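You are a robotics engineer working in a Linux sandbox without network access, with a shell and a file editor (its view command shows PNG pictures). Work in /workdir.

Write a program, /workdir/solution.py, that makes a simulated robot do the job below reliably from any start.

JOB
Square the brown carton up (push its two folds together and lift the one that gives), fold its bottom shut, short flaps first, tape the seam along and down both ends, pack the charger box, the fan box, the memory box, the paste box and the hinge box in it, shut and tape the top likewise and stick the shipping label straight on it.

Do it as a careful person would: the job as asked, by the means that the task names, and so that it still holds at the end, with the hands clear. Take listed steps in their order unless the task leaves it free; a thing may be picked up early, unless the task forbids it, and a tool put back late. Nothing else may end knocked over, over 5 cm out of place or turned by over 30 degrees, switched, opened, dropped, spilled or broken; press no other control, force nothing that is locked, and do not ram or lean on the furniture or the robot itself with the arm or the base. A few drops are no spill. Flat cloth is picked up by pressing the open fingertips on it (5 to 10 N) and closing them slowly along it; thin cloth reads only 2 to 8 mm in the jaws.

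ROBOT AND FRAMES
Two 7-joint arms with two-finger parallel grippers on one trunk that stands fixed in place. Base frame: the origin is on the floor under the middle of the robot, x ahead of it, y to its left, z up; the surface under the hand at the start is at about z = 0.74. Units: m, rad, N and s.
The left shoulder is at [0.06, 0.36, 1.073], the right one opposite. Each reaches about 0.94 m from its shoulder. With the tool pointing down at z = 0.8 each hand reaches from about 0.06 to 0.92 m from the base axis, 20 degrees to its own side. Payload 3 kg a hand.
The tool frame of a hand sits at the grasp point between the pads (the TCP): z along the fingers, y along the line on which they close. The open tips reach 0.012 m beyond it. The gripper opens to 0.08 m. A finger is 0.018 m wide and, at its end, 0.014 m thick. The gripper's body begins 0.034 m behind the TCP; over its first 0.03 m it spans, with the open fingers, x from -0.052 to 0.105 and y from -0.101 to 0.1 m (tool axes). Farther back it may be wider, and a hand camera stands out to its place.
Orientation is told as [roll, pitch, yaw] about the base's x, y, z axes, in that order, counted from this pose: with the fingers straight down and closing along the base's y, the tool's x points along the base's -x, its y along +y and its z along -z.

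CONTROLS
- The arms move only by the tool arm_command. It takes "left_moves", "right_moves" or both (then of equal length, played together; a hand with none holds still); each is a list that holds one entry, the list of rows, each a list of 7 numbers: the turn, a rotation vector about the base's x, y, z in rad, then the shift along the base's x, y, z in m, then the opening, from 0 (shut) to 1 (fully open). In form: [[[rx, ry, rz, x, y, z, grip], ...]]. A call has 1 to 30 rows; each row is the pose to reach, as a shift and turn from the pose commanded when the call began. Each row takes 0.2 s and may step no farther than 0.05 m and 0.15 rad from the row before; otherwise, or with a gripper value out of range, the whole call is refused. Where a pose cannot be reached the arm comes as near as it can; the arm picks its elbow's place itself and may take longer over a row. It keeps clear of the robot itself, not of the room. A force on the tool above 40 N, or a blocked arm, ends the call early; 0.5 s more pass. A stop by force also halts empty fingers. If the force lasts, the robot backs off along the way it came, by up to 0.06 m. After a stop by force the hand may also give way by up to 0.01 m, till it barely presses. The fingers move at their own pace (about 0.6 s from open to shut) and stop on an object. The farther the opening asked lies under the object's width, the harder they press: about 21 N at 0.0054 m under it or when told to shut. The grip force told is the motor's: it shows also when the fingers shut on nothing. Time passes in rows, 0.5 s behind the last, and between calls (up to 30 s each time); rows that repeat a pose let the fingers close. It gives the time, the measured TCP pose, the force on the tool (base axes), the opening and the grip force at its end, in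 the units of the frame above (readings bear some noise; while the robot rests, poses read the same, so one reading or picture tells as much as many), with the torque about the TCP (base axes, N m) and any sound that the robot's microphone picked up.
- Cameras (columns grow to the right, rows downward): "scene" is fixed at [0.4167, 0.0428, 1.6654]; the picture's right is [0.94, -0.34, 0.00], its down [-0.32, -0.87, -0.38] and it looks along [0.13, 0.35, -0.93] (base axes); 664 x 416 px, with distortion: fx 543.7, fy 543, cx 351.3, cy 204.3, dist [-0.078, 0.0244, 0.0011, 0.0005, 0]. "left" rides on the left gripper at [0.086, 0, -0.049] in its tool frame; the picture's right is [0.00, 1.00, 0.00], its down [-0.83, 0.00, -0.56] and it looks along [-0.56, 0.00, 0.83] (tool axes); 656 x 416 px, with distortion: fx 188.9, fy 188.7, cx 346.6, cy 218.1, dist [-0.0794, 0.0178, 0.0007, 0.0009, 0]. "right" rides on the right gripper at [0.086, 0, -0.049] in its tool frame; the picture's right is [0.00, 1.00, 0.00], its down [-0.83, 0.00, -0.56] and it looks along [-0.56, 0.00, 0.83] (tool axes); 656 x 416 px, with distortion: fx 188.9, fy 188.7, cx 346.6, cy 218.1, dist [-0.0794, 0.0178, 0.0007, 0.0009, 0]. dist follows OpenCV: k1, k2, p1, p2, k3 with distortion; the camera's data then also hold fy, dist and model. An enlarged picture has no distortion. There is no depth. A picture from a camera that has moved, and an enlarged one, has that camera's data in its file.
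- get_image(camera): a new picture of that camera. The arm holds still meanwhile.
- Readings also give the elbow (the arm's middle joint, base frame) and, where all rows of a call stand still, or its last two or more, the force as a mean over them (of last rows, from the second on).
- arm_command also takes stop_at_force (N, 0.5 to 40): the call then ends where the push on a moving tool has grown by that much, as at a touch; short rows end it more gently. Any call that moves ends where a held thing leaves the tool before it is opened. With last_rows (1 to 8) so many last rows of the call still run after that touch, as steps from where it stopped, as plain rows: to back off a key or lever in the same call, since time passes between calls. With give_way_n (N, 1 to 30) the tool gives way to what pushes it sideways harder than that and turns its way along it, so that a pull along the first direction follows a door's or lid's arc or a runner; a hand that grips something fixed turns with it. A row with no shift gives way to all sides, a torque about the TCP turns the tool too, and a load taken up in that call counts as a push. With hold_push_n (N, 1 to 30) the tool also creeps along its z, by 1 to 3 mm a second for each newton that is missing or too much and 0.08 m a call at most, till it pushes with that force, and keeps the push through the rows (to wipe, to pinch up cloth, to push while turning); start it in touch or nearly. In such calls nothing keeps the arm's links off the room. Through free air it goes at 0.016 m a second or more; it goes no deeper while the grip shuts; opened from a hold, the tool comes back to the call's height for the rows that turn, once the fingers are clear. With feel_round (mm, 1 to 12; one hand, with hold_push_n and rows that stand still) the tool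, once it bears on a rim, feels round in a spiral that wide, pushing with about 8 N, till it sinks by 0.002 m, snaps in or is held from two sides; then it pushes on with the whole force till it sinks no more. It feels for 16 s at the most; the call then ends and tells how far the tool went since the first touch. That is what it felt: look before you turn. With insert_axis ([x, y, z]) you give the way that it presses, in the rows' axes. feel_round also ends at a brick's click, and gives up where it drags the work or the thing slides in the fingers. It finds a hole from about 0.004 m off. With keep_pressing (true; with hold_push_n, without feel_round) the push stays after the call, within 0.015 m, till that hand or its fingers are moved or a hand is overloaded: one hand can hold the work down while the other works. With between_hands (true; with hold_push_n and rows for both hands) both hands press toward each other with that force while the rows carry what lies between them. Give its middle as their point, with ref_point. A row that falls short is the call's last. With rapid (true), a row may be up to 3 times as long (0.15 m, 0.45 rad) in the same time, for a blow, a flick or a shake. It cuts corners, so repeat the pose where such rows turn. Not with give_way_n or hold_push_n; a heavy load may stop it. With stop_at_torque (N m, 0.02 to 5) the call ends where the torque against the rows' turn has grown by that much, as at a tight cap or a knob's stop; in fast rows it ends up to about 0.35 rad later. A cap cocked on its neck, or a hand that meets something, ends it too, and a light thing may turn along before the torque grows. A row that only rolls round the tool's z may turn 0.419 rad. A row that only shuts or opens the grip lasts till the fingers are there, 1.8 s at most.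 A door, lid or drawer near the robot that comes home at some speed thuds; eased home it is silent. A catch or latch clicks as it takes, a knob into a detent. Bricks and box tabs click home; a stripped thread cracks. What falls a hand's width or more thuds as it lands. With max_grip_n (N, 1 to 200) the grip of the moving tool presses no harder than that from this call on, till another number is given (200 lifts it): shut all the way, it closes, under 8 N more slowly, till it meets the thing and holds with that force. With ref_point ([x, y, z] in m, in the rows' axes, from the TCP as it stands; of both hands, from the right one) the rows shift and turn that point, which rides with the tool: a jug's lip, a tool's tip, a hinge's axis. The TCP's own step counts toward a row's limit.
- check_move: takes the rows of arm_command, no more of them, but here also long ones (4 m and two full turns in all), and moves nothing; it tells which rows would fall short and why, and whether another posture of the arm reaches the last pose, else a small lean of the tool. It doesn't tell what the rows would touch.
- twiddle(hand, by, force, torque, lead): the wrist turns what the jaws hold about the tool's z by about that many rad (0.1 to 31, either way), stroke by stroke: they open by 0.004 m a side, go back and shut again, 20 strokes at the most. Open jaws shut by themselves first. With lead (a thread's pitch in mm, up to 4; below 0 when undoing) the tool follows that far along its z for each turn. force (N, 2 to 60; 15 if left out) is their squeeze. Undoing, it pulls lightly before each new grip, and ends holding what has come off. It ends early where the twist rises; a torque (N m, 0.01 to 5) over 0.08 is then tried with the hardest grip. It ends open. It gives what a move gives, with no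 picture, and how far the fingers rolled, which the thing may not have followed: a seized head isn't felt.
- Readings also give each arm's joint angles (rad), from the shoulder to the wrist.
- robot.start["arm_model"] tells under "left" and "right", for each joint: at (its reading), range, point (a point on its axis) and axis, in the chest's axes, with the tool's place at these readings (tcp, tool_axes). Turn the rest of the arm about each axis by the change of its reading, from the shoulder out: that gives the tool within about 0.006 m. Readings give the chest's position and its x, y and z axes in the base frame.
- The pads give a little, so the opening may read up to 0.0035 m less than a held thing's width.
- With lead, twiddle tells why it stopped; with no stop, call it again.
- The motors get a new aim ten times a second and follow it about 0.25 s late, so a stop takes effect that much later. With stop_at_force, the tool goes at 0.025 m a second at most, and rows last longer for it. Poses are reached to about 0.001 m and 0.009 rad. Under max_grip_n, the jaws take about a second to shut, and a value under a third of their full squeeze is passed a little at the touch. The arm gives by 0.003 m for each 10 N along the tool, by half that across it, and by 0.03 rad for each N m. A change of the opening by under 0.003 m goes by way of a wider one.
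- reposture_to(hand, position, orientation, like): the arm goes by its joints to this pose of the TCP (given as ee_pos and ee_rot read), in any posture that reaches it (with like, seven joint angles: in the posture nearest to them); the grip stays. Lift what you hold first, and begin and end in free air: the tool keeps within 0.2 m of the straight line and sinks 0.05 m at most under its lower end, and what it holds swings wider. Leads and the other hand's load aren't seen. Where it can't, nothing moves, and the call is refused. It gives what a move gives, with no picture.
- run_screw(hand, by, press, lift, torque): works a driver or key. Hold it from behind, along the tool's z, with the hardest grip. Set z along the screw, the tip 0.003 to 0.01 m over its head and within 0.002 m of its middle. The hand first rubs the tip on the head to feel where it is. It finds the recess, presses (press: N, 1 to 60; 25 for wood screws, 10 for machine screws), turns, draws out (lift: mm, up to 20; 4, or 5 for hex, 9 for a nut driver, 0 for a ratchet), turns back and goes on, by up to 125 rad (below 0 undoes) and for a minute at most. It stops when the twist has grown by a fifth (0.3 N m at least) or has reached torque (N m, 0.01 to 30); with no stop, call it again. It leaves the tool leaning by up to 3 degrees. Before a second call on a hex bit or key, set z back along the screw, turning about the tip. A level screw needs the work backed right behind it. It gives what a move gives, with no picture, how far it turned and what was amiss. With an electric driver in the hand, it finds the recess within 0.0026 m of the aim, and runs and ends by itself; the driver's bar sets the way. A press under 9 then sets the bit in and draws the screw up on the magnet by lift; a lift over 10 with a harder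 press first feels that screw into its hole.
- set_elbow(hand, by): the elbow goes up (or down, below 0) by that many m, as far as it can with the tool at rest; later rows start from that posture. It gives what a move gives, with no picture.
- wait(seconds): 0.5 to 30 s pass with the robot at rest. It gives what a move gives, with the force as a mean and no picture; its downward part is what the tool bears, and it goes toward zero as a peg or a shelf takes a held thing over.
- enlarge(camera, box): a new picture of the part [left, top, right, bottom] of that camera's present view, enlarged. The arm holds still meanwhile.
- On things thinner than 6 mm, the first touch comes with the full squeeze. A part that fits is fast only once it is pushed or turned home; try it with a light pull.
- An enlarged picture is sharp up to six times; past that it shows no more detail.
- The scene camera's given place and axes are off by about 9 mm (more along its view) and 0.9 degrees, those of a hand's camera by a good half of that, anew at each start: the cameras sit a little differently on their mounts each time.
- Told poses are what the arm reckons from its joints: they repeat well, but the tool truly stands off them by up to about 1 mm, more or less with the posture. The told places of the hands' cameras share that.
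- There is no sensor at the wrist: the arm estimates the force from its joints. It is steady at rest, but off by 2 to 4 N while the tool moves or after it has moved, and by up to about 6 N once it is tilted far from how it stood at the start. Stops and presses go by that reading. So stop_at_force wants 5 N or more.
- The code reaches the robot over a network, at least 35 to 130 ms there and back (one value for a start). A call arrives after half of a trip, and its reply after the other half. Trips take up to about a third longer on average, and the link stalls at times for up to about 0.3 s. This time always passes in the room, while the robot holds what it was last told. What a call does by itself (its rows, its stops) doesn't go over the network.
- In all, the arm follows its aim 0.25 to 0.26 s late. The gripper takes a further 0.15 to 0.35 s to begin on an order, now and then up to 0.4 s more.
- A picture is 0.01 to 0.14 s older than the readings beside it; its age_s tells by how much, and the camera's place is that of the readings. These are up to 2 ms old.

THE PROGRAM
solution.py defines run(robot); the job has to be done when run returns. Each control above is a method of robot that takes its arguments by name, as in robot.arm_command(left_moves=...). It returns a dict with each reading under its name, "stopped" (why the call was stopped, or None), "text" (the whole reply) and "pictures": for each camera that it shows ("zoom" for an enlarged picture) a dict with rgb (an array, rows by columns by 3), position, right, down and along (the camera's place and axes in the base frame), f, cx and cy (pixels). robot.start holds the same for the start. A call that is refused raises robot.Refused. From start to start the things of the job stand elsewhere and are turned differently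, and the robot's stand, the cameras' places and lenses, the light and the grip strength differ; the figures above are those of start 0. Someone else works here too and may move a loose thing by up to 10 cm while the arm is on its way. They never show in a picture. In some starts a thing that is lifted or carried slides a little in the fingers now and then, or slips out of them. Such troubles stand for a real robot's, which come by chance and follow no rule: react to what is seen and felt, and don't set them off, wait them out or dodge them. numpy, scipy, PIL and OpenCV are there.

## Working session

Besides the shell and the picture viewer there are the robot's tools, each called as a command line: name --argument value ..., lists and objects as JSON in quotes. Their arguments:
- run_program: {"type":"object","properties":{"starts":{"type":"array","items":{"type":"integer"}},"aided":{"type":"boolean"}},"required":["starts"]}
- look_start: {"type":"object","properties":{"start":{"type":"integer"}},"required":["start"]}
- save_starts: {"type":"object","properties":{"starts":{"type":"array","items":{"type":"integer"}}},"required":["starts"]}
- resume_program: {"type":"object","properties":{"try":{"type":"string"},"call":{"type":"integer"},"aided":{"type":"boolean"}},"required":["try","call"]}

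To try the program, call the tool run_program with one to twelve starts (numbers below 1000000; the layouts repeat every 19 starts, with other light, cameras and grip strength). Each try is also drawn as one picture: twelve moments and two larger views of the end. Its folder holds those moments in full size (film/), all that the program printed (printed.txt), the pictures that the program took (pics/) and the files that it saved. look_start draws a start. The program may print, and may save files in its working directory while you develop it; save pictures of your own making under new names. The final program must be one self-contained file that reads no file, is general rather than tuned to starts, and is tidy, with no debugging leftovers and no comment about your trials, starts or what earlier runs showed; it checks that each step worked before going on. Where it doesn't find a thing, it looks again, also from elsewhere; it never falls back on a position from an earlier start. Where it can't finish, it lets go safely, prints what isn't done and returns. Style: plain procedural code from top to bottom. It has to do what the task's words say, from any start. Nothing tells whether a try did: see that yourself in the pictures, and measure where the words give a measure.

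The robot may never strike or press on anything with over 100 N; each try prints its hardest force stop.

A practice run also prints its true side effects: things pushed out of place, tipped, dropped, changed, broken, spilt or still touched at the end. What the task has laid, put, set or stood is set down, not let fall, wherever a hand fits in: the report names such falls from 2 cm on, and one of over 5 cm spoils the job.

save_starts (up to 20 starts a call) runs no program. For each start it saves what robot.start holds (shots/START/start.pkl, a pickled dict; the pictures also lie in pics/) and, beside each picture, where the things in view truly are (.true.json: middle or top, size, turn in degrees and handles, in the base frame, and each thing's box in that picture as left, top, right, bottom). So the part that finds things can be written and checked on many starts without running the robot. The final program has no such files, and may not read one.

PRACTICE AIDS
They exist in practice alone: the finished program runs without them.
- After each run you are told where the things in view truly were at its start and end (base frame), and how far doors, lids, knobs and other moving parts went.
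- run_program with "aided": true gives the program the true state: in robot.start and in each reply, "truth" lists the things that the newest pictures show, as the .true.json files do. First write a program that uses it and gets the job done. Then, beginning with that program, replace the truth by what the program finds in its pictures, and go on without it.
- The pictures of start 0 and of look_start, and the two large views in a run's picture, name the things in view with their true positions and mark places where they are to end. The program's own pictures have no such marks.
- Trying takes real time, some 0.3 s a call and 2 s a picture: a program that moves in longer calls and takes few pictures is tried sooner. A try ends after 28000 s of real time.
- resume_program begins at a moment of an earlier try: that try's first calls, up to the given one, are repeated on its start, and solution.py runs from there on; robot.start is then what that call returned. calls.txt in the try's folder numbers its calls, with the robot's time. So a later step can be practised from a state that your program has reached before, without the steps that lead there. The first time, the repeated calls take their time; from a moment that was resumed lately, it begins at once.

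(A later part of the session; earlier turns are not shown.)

View /workdir/v/b.png

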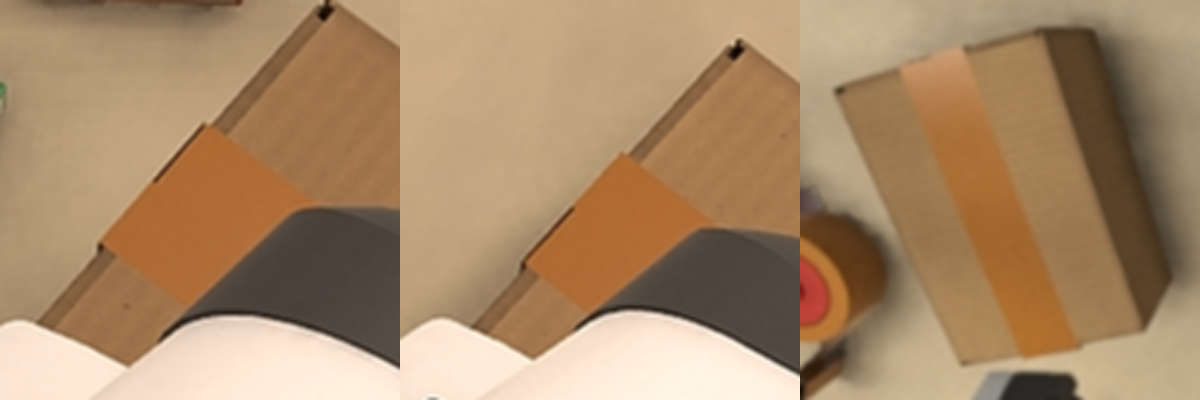

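View /workdir/v/a.png

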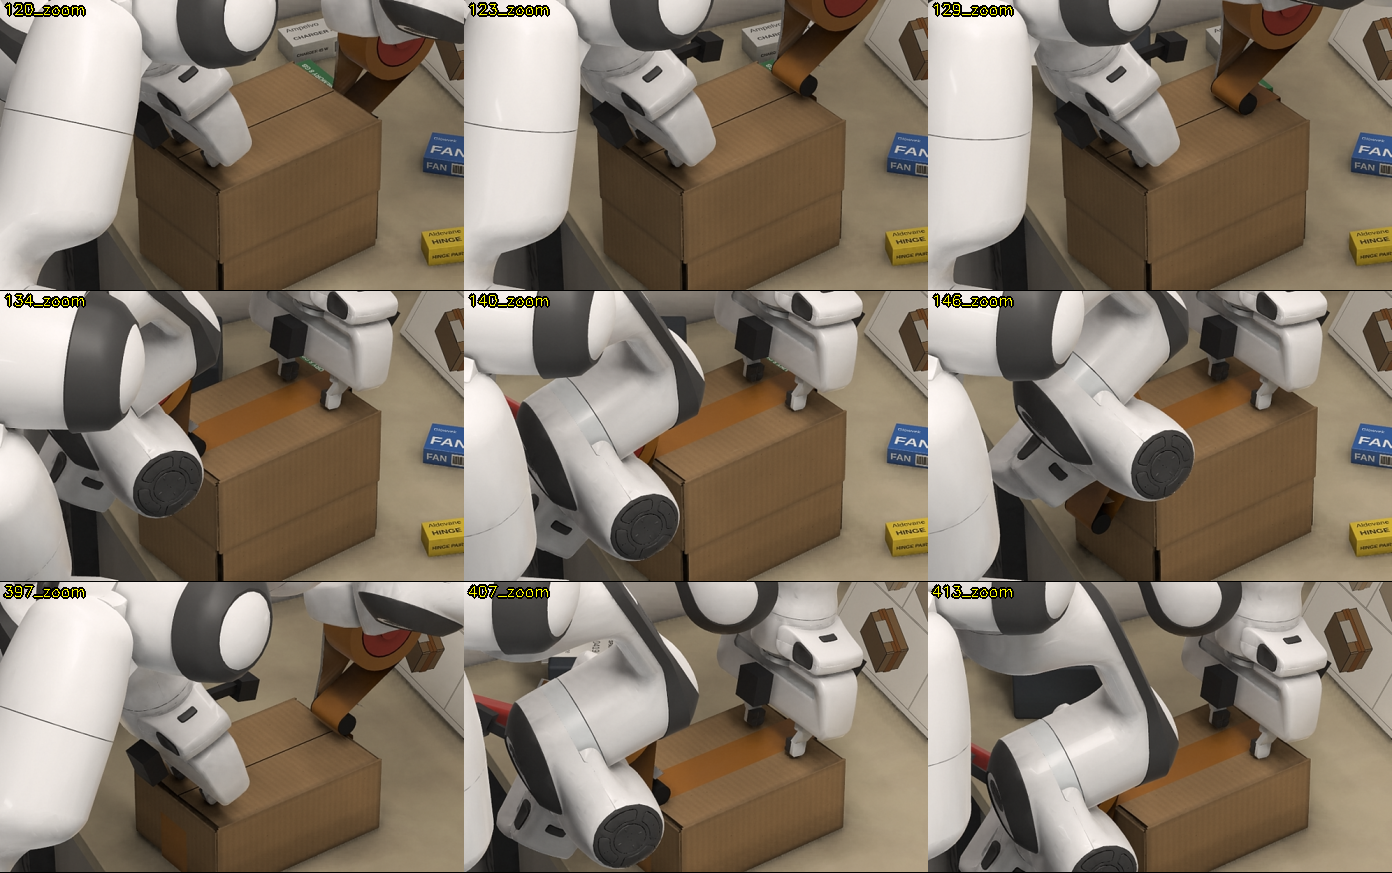

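```bash
cd /workdir && ls && ls dev dev/sol && wc -l dev/sol/*
```

```text
__pycache__
dev
pics
runs
shots
solution.py
start0
v
dev:
build.py
d.sh
devtail.py
dry.py
dry2.py
dry_stubs.py
ed.py
evalv.py
exp.py
exp_label.py
exp_pack.py
exp_packT.py
exp_survey.py
exp_tape019.py
fitik.py
geo.py
kin.py
last.sh
lg.sh
lib.py
lib0.py
mk.sh
mont.py
rv.py
sol
steps.py
tail.py
truth.pkl
truth.py
vtest.py
x_look.py
x_tape.py

dev/sol:
10_base.py
20_arm.py
30_motion.py
40_vision.py
45_find.py
50_carton.py
55_tape.py
60_pack.py
70_label.py
90_run.py
  172 dev/sol/10_base.py
   78 dev/sol/20_arm.py
  237 dev/sol/30_motion.py
  213 dev/sol/40_vision.py
   71 dev/sol/45_find.py
  297 dev/sol/50_carton.py
  132 dev/sol/55_tape.py
  103 dev/sol/60_pack.py
   87 dev/sol/70_label.py
   39 dev/sol/90_run.py
 1429 total
```

```bash
cd /workdir && cat dev/sol/10_base.py dev/sol/30_motion.py
```

```text
"""Sets up a flat carton, tapes its bottom, packs five boxes, tapes its top and labels it.

Lengths are in metres and angles in degrees, joint angles excepted. A pose of a hand is
(position, axes, opening). A place of a thing is (x, y, yaw, ...) on the table.
"""
import itertools

import cv2
import numpy as np
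from scipy.optimize import least_squares
from scipy.spatial.transform import Rotation

X, Y, Z = np.eye(3)
SIDE = {"left": 1, "right": -1}
DOWN = np.diag([-1.0, 1.0, -1.0])       # tool axes with the fingers down, closing along y
TABLE = 0.74
TABLE_SIZE = (0.7, 0.8)
TIP = 0.0122                            # from the TCP to the fingertips
ROWS = 30                               # in one call
TRIES = 3

# The carton: its inside, its hinges from the middle, their heights with each end up, and the flaps' length.
INNER = (0.22, 0.15)
HALF = {"short": 0.112, "long": 0.0768}
HINGE = {"bottom": {"short": 0.1635, "long": 0.167}, "top": {"short": 0.088, "long": 0.0927}}
FLAP = 0.076
CARD = 0.0035
FLAT = (0.243, 0.372)
FOLD_GRIP = -0.026                      # where the folds are held, from their middle
FLAPS = {"short": slice(4, 6), "long": slice(6, 8)}     # in the carton's place, and among its parts
SPREAD = {"short": -90, "long": -82}    # how far the top flaps are bent outward; half of it stays
AJAR = 53                               # where long flaps rest after they were held shut
LABEL = (0.114, 0.076)
LABEL_GRIP = 0.021                      # from where the label bends to the fingertips that hold it
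LABEL_SPOT = np.array([0, 0.036, 0.0947])
LEAFLET = (0.42, 0.3)
FEEDER = (0.108, 0.12, 0.075)
BOXES = {"memory": (0.08, 0.042, 0.018), "paste": (0.07, 0.026, 0.024), "charger": (0.09, 0.048, 0.03),
         "fan": (0.055, 0.055, 0.022), "hinge": (0.075, 0.034, 0.024)}
# The tape gun lying on its side, from its middle, with x toward its nose.
GUN_GRIP = np.array([-0.04, -0.017, 0.003])
GUN_ROLLER = np.array([0.1415, -0.0505, 0.0])
GUN_WIDTH = 0.058
GUN_HANDLE = 0.022
ROLLER = 0.0115

ROBOT = {}      # the robot's link and its newest readings
ARMS = {}       # per hand: the model of the arm
AIM = {}        # per hand: the pose last commanded
CAMERAS = {}    # per hand: the colour of the table and the error of the mount
PLACES = {}     # per thing: where it was last seen
HOMES = {}      # per thing: where it belongs while it is worked with


class Trouble(Exception):
    """A step that did not work."""


def require(condition, trouble):
    if not condition:
        raise Trouble(trouble)


# ---------------------------------------------------------------- geometry

def vec(*values):
    return np.array(values, float)


def sin(angle):
    return np.sin(np.radians(angle))


def cos(angle):
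    return np.cos(np.radians(angle))


def turn(axis, angle):
    return cv2.Rodrigues(axis * np.radians(angle))[0]


def wrap(angle, period=360):
    return (angle + period / 2) % period - period / 2


def axes(along, camera_side):
    """Tool axes with the fingers along one direction and the camera toward another."""
    y = np.cross(along, camera_side)
    y = y / np.linalg.norm(y)
    return np.column_stack([np.cross(y, along), y, along])


def at(place, points):
    """Points given in the frame of a place on the table, in the base frame."""
    return np.asarray(points, float) @ turn(Z, place[2]).T + (place[0], place[1], TABLE)


def moved(place, shift):
    """The place shifted along its own axes."""
    return vec(*at(place, shift)[:2], *place[2:])


def distance(first, second):
    return np.hypot(first[0] - second[0], first[1] - second[1])


def spot(ahead, left, yaw=0):
    """A place, told from the middle of the table's near edge."""
    return PLACES["table"] + (ahead - TABLE_SIZE[0] / 2, left, yaw)


def block(middle, size, tilt=0):
    """The corners of a block, tilted about y; corners 4, 2 and 1 adjoin corner 0 along x, y and z."""
    corners = np.array(list(itertools.product((-0.5, 0.5), repeat=3))) * size
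    return corners @ turn(Y, tilt).T + middle


def clearance(points, radii, blocks):
    """The least gap between a set of balls (last axis but one) and the blocks."""
    least = np.full(points.shape[:-2], 1.0)
    for corners in blocks:
        edges = corners[[4, 2, 1]] - corners[0]
        size = np.linalg.norm(edges, axis=1)
        beyond = np.abs((points - corners.mean(0)) @ (edges.T / size)) - size / 2
        gaps = np.linalg.norm(np.maximum(beyond, 0), axis=-1) + np.minimum(beyond.max(-1), 0) - radii
        least = np.minimum(least, gaps.min(-1))
    return least


# ---------------------------------------------------------------- the things' shapes, as convex parts

def carton_parts(end, skew, *flaps):
    """Walls and upper flaps of the carton with that end up; a flap's angle is 0 upright and 90 shut."""
    parts = []
    for (kind, azimuth), angle in zip((("short", 0), ("short", 180), ("long", 90), ("long", 270)), flaps):
        width = INNER[kind == "short"]
        hinge = vec(HALF[kind], 0, HINGE[end][kind])
        wall = block(hinge * (1, 1, 0.5), (0.001, width, hinge[2]))
        flap = block(hinge + FLAP / 2 * vec(-sin(angle), 0, cos(angle)), (0.001, width - 0.006, FLAP - 0.002), -angle)
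        parts += [part @ turn(Z, azimuth).T for part in (wall, flap)]
    return [part + np.outer(part[:, 1], X) * sin(skew) for part in parts[::2] + parts[1::2]]


def gun_parts():
    angles = np.arange(0, 360, 20)
    roll = np.vstack([np.c_[0.038 + 0.054 * cos(angles), 0.01 + 0.054 * sin(angles), 0 * angles + z]
                      for z in (0.004, 0.054)])
    return [block((-0.087, -0.017, 0.029), (0.128, 0.022, 0.03)), roll]


def leaflet_part(height):
    """The leaflet from its foot up to a height along its leaning sheet."""
    return block(height / 2 * vec(sin(25), 0, cos(25)), (0.002, LEAFLET[0], height), 25)


def shape(name, place):
    """The convex parts that make the outline of a thing at a place."""
    if name in HINGE:
        parts = carton_parts(name, *place[3:])
    elif name in BOXES:
        parts = [block((0, 0, place[5] / 2), place[3:])]
    elif name == "gun":
        parts = gun_parts()
    elif name == "flat":
        parts = [block((0, 0, 0.005), (*FLAT, 0.008))]
    elif name == "label":
        parts = [block((0, 0, place[3]), (*LABEL, 0.0004))]
    elif name == "feeder":
        parts = [block((0.031, 0, FEEDER[2] / 2), FEEDER)]
    else:
        parts = [leaflet_part(0.05)]
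    return [at(place, part) for part in parts]


# ---------------------------------------------------------------- moving

def call(control, **arguments):
    reply = getattr(ROBOT["link"], control)(**arguments)
    ROBOT.update(reply, sounds=ROBOT["sounds"] + str(reply.get("heard", "")))
    return reply


def heard(sound):
    """How often a sound was heard since this was last asked."""
    count, ROBOT["sounds"] = ROBOT["sounds"].count(sound), ""
    return count


def holds(hand, width):
    return AIM[hand][2] == 0 and abs(ROBOT[hand + "_opening"] - width) < 0.005


def both(pose_of, *arguments, speed=0.2, **named):
    """A step for both hands; pose_of takes the side first, 1 for the left hand."""
    return {"speed": speed, **{hand: pose_of(side, *arguments, **named) for hand, side in SIDE.items()}}


def shifted(pose, shift, opening=None):
    return pose[0] + shift, pose[1], pose[2] if opening is None else opening


def placed(place, *steps):
    """Steps given in the frame of a place, in the base frame."""
    return [{**step, **{hand: (at(place, step[hand][0]), turn(Z, place[2]) @ step[hand][1], step[hand][2])
                        for hand in SIDE if hand in step}} for step in steps]


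def fingertip(point, normal, tool, opening, finger=0):
    """The pose in which one fingertip (1 or -1 along the tool's y) or both (0) rest on a point of a face."""
    corners = np.array([(x, side * (0.04 * opening + y), TIP) for side in ((finger,) if finger else (1, -1))
                        for x in (-0.009, 0.009) for y in (0, 0.014)]) @ tool.T
    middle = corners.mean(0)
    return point - middle - normal * ((corners - middle) @ normal).min(), tool, opening


def push(hand, direction):
    """The force with which a hand pushes in a direction."""
    return -np.dot(ROBOT[hand + "_force"], direction)


def rows_of(steps, start):
    """Per hand, the poses along straight lines through the steps, a row apart."""
    last = dict(start)
    rows = {hand: [] for hand in SIDE if any(hand in step for step in steps)}
    for step in steps:
        goal = {hand: step.get(hand, last[hand]) for hand in rows}
        ways = {hand: (goal[hand][0] - last[hand][0],
                       Rotation.from_matrix(goal[hand][1] @ last[hand][1].T).as_rotvec(degrees=True)) for hand in rows}
        count = int(max(max(np.linalg.norm(shift) / (0.2 * step.get("speed", 0.2)), np.linalg.norm(twist) / 8.3)
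                        for shift, twist in ways.values()) - 1e-6) + 1
        for hand, (shift, twist) in ways.items():
            rows[hand] += [(last[hand][0] + k * shift, turn(twist, k) @ last[hand][1], goal[hand][2])
                           for k in np.arange(1, count + 1) / count]
        last.update(goal)
    return rows


def follow(*steps, **options):
    """Moves through the steps; with stop_at_force, tells whether it touched."""
    rows = rows_of(steps, AIM)
    for first in range(0, max(map(len, rows.values())), ROWS):
        part = {hand: poses[first:first + ROWS] for hand, poses in rows.items()}
        moves = {hand + "_moves": [[np.r_[Rotation.from_matrix(tool @ AIM[hand][1].T).as_rotvec(),
                                          position - AIM[hand][0], opening].tolist()
                                    for position, tool, opening in poses]] for hand, poses in part.items()}
        reply = call("arm_command", **moves, **options)
        hitch = reply["stopped"] or " ".join(f"{key} {reply[key]}" for key in reply if "out of reach" in key)
        for hand, poses in part.items():
            AIM[hand] = (*pose_now(hand), poses[-1][2]) if hitch else poses[-1]
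        if hitch and not (options and reply["stopped"]):
            raise Trouble(hitch)
        if hitch:
            return True
    return False


def set_grip(opening, *hands):
    follow(*[{hand: shifted(AIM[hand], 0, opening) for hand in hands}] * 2)


def obstacles(*but):
    """Blocks for the table, the wall on its left, the apparatus on its right and the things on it."""
    table = PLACES["table"]
    blocks = [at(table, block((0, -0.4, -0.05), (TABLE_SIZE[0], 2, 0.1))),
              at(table, block((0, TABLE_SIZE[1] / 2 + 0.495, 0), (4, 1, 4))),
              at(table, block((0.15, -TABLE_SIZE[1] / 2 - 0.34, 0), (0.4, 0.6, 0.26)))] * ("table" not in but)
    for name, place in PLACES.items():
        if name in but or name == "table":
            continue
        if name == "leaflet":
            blocks.append(at(place, leaflet_part(LEAFLET[1])))
        elif name == "gun":
            blocks += [shape(name, place)[0], at(place, block((0.036, 0.009, 0.029), (0.1, 0.1, 0.058))),
                       at(place, block((0.12, -0.04, 0.029), (0.07, 0.05, 0.058)))]
        else:
            blocks += shape(name, place)
    return blocks


def hand_room(poses, blocks):
    """For each pose of a hand, the least gap to the blocks of its body, and that of its fingers."""
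    arm = ARMS["left"]
    own = arm["link"] == 7
    body = (arm["middle"][own] - arm["tcp"]) @ arm["tool_axes"].T
    fingers = np.array([position + finger_balls(opening)[0] @ tool.T for position, tool, opening in poses])
    return (clearance(np.array([position + body @ tool.T for position, tool, _ in poses]), arm["radius"][own], blocks),
            clearance(fingers, finger_balls(0)[1], blocks))


def room_around(place, size):
    """The gap between the carton, covering that size at a place, and the other things."""
    shares = np.linspace(-0.5, 0.5, 15)
    points = at(place, [(x * size[0], y * size[1], 0.018) for x in shares for y in shares])
    return clearance(points, 0, obstacles("table", "flat", *HINGE))


def lack(value, wanted):
    """A cost that is 0 from the wanted value up, 1 at nothing and grows fast below that."""
    return np.maximum(1 - value / wanted, 0) ** 2


def ball_gap(first, first_radii, second, second_radii):
    squares = np.sum(first ** 2, -1)[..., None] + np.sum(second ** 2, -1)[..., None, :] - 2 * first @ second.swapaxes(-1, -2)
    return (np.sqrt(np.maximum(squares, 0)) - first_radii[:, None] - second_radii).min((-2, -1))


def postures(hand, paths, blocks):
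    """Tries each path (equally many poses) from many postures of the arm.

    Gives the costs (path, posture) and the joint angles (path, posture, pose).
    """
    arm, now = ARMS[hand], joints_now(hand)
    seeds = np.array([(swing, 0.2 + 0.6 * abs(swing), -swing, 2.2, roll, 0.8, 0)
                      for swing in (0, -0.5, 0.5, -1.2, 1.2) for roll in (0, -1.7, 1.7)] + [now[0]])
    positions = np.repeat([[pose[0] for pose in path] for path in paths], len(seeds), axis=0)
    tools = np.repeat([[pose[1] for pose in path] for path in paths], len(seeds), axis=0)
    joints = np.tile(seeds, (len(paths), 1))
    wrists = positions[:, 0] - 0.2 * tools[:, 0, :, 2] - arm["shoulder"]
    joints[:, 0] -= SIDE[hand] * np.arctan2(wrists[:, 1], wrists[:, 0])
    joints[len(seeds) - 1::len(seeds)] = now
    rest = arm["tool_axes"] @ link_frames(hand, joints)[0][:, 7].transpose(0, 2, 1) @ tools[:, 0]
    roll = np.arctan2(rest[:, 1, 0] - rest[:, 0, 1], rest[:, 0, 0] + rest[:, 1, 1])
    middle = arm["range"][6].mean()
    joints[:, 6] = middle + wrap(joints[:, 6] + roll * (arm["axis"][6] @ arm["tool_axes"][2]) - middle, 2 * np.pi)

    track, worst = [], 0
    outer, own = arm["link"] >= 5, (arm["link"] > 0) & (arm["link"] < 7)
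    columns = [np.concatenate([each[key][each["link"] == 0] for each in ARMS.values()]) for key in ("middle", "radius")]
    for i in range(positions.shape[1]):
        joints, miss = solve_joints(hand, joints, positions[:, i], tools[:, i], 5 if i else 25)
        balls = arm_balls(hand, joints)
        margin = np.minimum(joints - arm["range"][:, 0], arm["range"][:, 1] - joints).min(1)
        cost = (4000 * np.maximum(miss - 0.001, 0) + 5 * lack(margin, 0.2) + 3 * (1.4 - balls[:, 9, 2])
                + 8 * lack(clearance(balls[:, own], arm["radius"][own], blocks), 0.025)
                + 8 * lack(ball_gap(balls[:, outer], arm["radius"][outer], *columns), 0.06))
        worst = np.maximum(worst, cost)
        track.append(joints)
    costs = worst + 0.1 * np.linalg.norm(track[0] - now, axis=1) + np.mean(np.square(track), axis=0)[:, 2]
    return costs.reshape(len(paths), -1), np.stack(track, 1).reshape(len(paths), len(seeds), -1, 7)


def travel(hand, pose, joints):
    angles = Rotation.from_matrix(pose[1] @ DOWN).as_euler("xyz")
    reply = call("reposture_to", hand=hand, position=pose[0].tolist(), orientation=angles.tolist(), like=joints.tolist())
    AIM[hand] = (*(pose_now(hand) if reply["stopped"] else pose[:2]), AIM[hand][2])
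    if reply["stopped"]:
        raise Trouble(reply["stopped"])


def best_pair(options):
    """From each arm's costs and tracks of joint angles, the two tracks that go best together, and their cost."""
    costs, tracks, balls = {}, {}, {}
    for hand, (cost, track) in options.items():
        best = np.argsort(cost)[:6]
        costs[hand], tracks[hand] = cost[best], track[best]
        balls[hand] = arm_balls(hand, track[best].reshape(-1, 7)).reshape(len(best), track.shape[1], -1, 3)
    gaps = ball_gap(balls["left"][:, None], ARMS["left"]["radius"], balls["right"], ARMS["right"]["radius"])
    total = costs["left"][:, None] + costs["right"] + 6 * lack(gaps - 0.015, 0.05).max(2)
    left, right = np.unravel_index(total.argmin(), total.shape)
    return {"left": tracks["left"][left], "right": tracks["right"][right]}, total.min()


def prepare(*steps, but=()):
    """Brings the hands to the first step, in the postures that suit all the steps best."""
    rows = rows_of([dict(step, speed=0.2) for step in steps], {**AIM, **steps[0]})
    options = {hand: (np.zeros(1), joints_now(hand)[None]) for hand in SIDE}
    for hand, poses in rows.items():
        (cost,), (track,) = postures(hand, [poses[:-1:2] + poses[-1:]], obstacles(*but))
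        way = joints_now(hand) + np.linspace(0.15, 0.85, 6)[:, None, None] * (track[:, 0] - joints_now(hand))
        room = clearance(arm_balls(hand, way.reshape(-1, 7)), ARMS[hand]["radius"], obstacles()).reshape(6, -1).min(0)
        options[hand] = cost + 4 * lack(room, 0.025), track
    tracks, _ = best_pair(options)

    # The hand that gives room goes first.
    waiting = sorted(rows, key=lambda hand: SIDE[hand] * (AIM[hand][0][1] - steps[0][hand][0][1]))
    for hand in 2 * waiting:
        if hand in waiting and np.abs(tracks[hand][0] - joints_now(hand)).max() > 0.15:
            try:
                travel(hand, steps[0][hand], tracks[hand][0])
            except ROBOT["link"].Refused:
                continue
        waiting = [other for other in waiting if other != hand]
    require(not waiting, "an arm finds no way to its next pose")
    follow(dict(steps[0], speed=0.2))


def effort(trials, *but):
    """For each list of (equally many) steps, a cost that grows as the arms get cramped or near to things."""
    blocks, options, costs = obstacles(*but), {}, 0
    for hand in SIDE:
        paths = []
        for steps in trials:
            path = [next(step[hand] for step in steps if hand in step)]
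            for step in steps[1:]:
                path.append(step.get(hand, path[-1]))
            paths.append(path)
        options[hand] = postures(hand, paths, blocks)
        costs = costs + vec(*[8 * lack(hand_room(path, blocks)[0].min(), 0.018) for path in paths])
    return costs + [best_pair({hand: (cost[i], track[i]) for hand, (cost, track) in options.items()})[1]
                    for i in range(len(trials))]


def look_pose(side, x, y, height=0.34, yaw=0, lean=0):
    """A hand above the table, turned outward by yaw and leaning back by lean."""
    return vec(x, y, TABLE + height), turn(Z, -side * yaw) @ turn(Y, lean) @ DOWN, 1.0


def park(hand):
    prepare({hand: look_pose(1, 0.5, 0.38, 0.68, 90) if hand == "left" else look_pose(-1, 0.42, -0.32, 0.45, 90)})
```

```bash
cd /workdir && cat dev/sol/55_tape.py dev/sol/90_run.py
```

```text
# ---------------------------------------------------------------- taping

# The tool's axes in the gun's frame: the handle's end lies against the hand, so the gun cannot droop.
GUN_HOLD = turn(Y, -19) @ DOWN


def gun_grip(place, height, opening, speed=0.2):
    """The right hand that high over its grip on the gun that lies at a place; higher up it rights itself."""
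    tool = turn(Y, np.interp(height, (0.025, 0.12, 0.3), (0, 22, 30))) @ GUN_HOLD
    return placed(place, {"right": (GUN_GRIP + (GUN_WIDTH / 2 + height) * Z, tool, opening), "speed": speed})[0]


def take_gun():
    place = PLACES["gun"]
    follow(gun_grip(place, 0.12, 0.6))
    require(locate("gun", [take_view("right")]) and distance(place, PLACES["gun"]) < 0.008, "the gun has moved")
    PLACES["gun"] = place
    follow(gun_grip(place, 0.03, 0.6, 0.1))
    follow(gun_grip(place, 0, 0.6, 0.025), stop_at_force=12)
    set_grip(0, "right")
    require(holds("right", GUN_HANDLE), "the jaws miss the gun's handle")
    HOMES.setdefault("gun", place)
    follow(gun_grip(place, 0.025, 0, 0.04), gun_grip(place, 0.12, 0, 0.1), gun_grip(place, 0.33, 0))


def put_gun_back(carton):
    """Takes both hands off the carton and lays the gun where it was first taken from."""
    along = turn(Z, carton[2])[:, 0]
    clear = shifted(AIM["right"], 0.02 * along * np.sign((AIM["right"][0] - at(carton, 0 * X)) @ along))
    follow({"right": clear, "speed": 0.04}, {"right": shifted(clear, 0.13 * Z), "speed": 0.12},
           {"left": shifted(AIM["left"], 0.08 * Z)}, {"left": shifted(AIM["left"], vec(0, 0.12, 0.15))})
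    if holds("right", GUN_HANDLE):
        follow(*[gun_grip(HOMES["gun"], height, 0, speed) for height, speed in ((0.33, 0.2), (0.12, 0.2), (0.02, 0.1))])
        PLACES["gun"] = place = HOMES.pop("gun")
        follow(gun_grip(place, -0.001, 0, 0.012), stop_at_force=8)
        set_grip(0.6, "right")
        follow(gun_grip(place, 0.03, 0.6, 0.1), gun_grip(place, 0.12, 0.6), gun_grip(place, 0.25, 0.6))


def tape_steps(end, slide=0):
    """Steps that hold the flaps shut, roll up the far wall, along the seam and down the near wall, and cut.

    The roller passes the edges without pressing, lest it catch. Slide is how far the gun sits forward in the jaws.
    """
    top, wall = HINGE[end]["long"] + CARD / 2, INNER[0] / 2 + CARD
    far, near, backward = vec(wall, 0, top), vec(-wall, 0, top), turn(Z, 180) @ DOWN

    def rolling(point, normal, lean, force, speed=0.04):
        gun = axes(-Y, vec(cos(lean), 0, -sin(lean)))
        arm = gun @ (GUN_GRIP - GUN_ROLLER - slide * X)
        lever = np.cross(Y, arm)
        give = force * (0.0004 * normal + 0.03 * lever * (lever @ normal))
        return {"right": (point + ROLLER * normal - give + arm, gun @ GUN_HOLD, 0), "speed": speed, "give": give}

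    def holding(x, lean, opening):
        return [{"left": fingertip(vec(x, 0, top + height), Z, turn(Y, -lean) @ backward, opening), "speed": speed}
                for height, speed in ((0.06, 0.2), (0.012, 0.08), (-0.005, 0.012))]

    def aside(x, y, height):
        return {"left": (vec(x, y, top + height), turn(Y, 130 * y - 5) @ backward, 0.55)}

    approach = [aside(-0.04, 0.06, 0.14), *holding(-0.085, 20, 0.55),
                rolling(far + (0.035, 0, 0.06), X, 90, 0, 0.2), rolling(far + (0.015, 0, -0.055), X, 90, 0, 0.2)]
    up = [rolling(far - 0.055 * Z, X, 90, 4.5), rolling(far - 0.055 * Z, X, 90, 7, 0.01), rolling(far - 0.008 * Z, X, 90, 7),
          rolling(far + (0.008, 0, 0.007), Z, 90, 0), rolling(far + (-0.012, 0, 0.007), Z, 88, 0)]
    along = [rolling(far - 0.012 * X, Z, 88, 9), rolling(far - 0.05 * X, Z, 88, 11),
             {"left": shifted(approach[3]["left"], vec(-0.005, 0.02, 0.025))}, aside(-0.06, 0.12, 0.07), aside(0, 0.2, 0.09),
             *[rolling(far - (0.05 + 0.167 * k) * X, Z, 88 - 52 * k, 11 - 2 * k, 0.05) for k in np.arange(1, 7) / 6],
             aside(0.06, 0.2, 0.09), *holding(0.07, -10, 0.75),
             rolling(near + (-0.005, 0, 0.004), -X, 32, 0), rolling(near + (-0.005, 0, -0.016), -X, 30, 0)]
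    down = [rolling(near - 0.016 * Z, -X, 30, 5), rolling(near - 0.016 * Z, -X, 30, 8.5, 0.01),
            rolling(near - 0.073 * Z, -X, 30, 8.5)]
    cuts = [rolling(near - 0.073 * Z, -X, lean, 6) for lean in (35, 42, 48, 53, 58)]
    return approach, up, along, down, cuts


def feel(place, step, normal):
    """Presses the roller on a face; tells how far out along its normal the face lies from where it was expected."""
    offset = 0
    for _ in range(TRIES):
        follow(*placed(place, {"right": shifted(step["right"], offset * normal), "speed": 0.015}))
        position, tool = pose_now("right")
        lag = position - AIM["right"][0] + (tool - AIM["right"][1]) @ GUN_HOLD.T @ (GUN_ROLLER - GUN_GRIP)
        error = (lag @ turn(Z, place[2]) - step["give"]) @ normal
        offset += error
        if error > -0.002:
            return offset
    raise Trouble("the roller does not meet the carton")


def run_tape(end):
    """Lays one strip; tells whether it was heard to run on the near wall too."""
    place = PLACES[end]
    approach, up, along, _, _ = tape_steps(end)
    follow(*placed(place, *approach))
    heard("rip")
    place = moved(place, feel(place, up[0], X) * X)
    follow(*placed(place, *up[1:]))
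    require(heard("rip"), "the tape does not take on the far wall")

    _, _, along, down, cuts = tape_steps(end, feel(place, along[0], Z))
    follow(*placed(place, *along[:2]))
    require(heard("rip") and ROBOT["right_opening"] < GUN_HANDLE + 0.0015, "the tape does not run along the seam")
    follow(*placed(place, *along[2:]))
    heard("rip")

    place = moved(place, -feel(place, down[0], -X) * X)
    follow(*placed(place, *down[1:], *cuts[:2]))
    stuck = heard("rip")
    for cut in placed(place, *cuts[2:]):
        follow(cut)
        if heard("snap"):
            break
    return stuck


def tape_shut(end):
    if not locate("gun", find(end)):
        find("gun")
    place, gun = PLACES[end], PLACES["gun"]
    steps = placed(place, *sum(tape_steps(end), []))
    fetch = [gun_grip(gun, height, 0.6) for height in (0.33, 0.12, 0.025, 0)]
    prepare({**fetch[0], **steps[0]}, *fetch, *fetch[::-1], *steps, *fetch, but=["gun"])
    take_gun()
    try:
        require(run_tape(end), "the tape does not take on the near wall")
    finally:
        put_gun_back(place)
    PLACES[end] = vec(*place[:4], 90, 90, 90, 90)
    require(flaps_show(find(end), end, "long", AJAR) < 0.4, "the tape does not hold the flaps")


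# ---------------------------------------------------------------- the job

def let_go():
    """Lowers what a hand still holds till it touches, opens the hands and lifts them clear."""
    for hand in SIDE:
        try:
            AIM[hand] = (*pose_now(hand), AIM[hand][2])
            if AIM[hand][2] == 0 and ROBOT[hand + "_opening"] > 0.01:
                follow({hand: shifted(AIM[hand], (TABLE + 0.02 - AIM[hand][0][2]) * Z), "speed": 0.025}, stop_at_force=8)
            set_grip(1, hand)
            follow({hand: shifted(AIM[hand], 0.12 * Z), "speed": 0.1})
        except (Trouble, ROBOT["link"].Refused) as trouble:
            print(f"The {hand} hand could not get clear: {trouble}")


def run(robot):
    for state in (ROBOT, CAMERAS, PLACES, HOMES):
        state.clear()
    ROBOT.update(robot.start, link=robot, sounds="")
    for hand in SIDE:
        model_arm(hand, robot.start)
        AIM[hand] = (*pose_now(hand), 1.0)

    jobs = [("finding the things", survey), ("squaring the carton up", square_up),
            ("folding the bottom", fold_shut, "bottom"), ("taping the bottom", tape_shut, "bottom"),
            ("turning the carton over", open_for_packing),
            *[(f"packing the {name} box", pack, name) for name in PACKING],
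            ("folding the top", fold_shut, "top"), ("taping the top", tape_shut, "top"),
            ("sticking the label on", stick_label)]
    for done, (_, job, *arguments) in enumerate(jobs):
        try:
            job(*arguments)
        except (Trouble, robot.Refused) as trouble:
            let_go()
            print(f"Stopped: {trouble}. Not done: {', '.join(job[0] for job in jobs[done:])}.")
            return
    print("The carton is packed, taped and labelled.")
```

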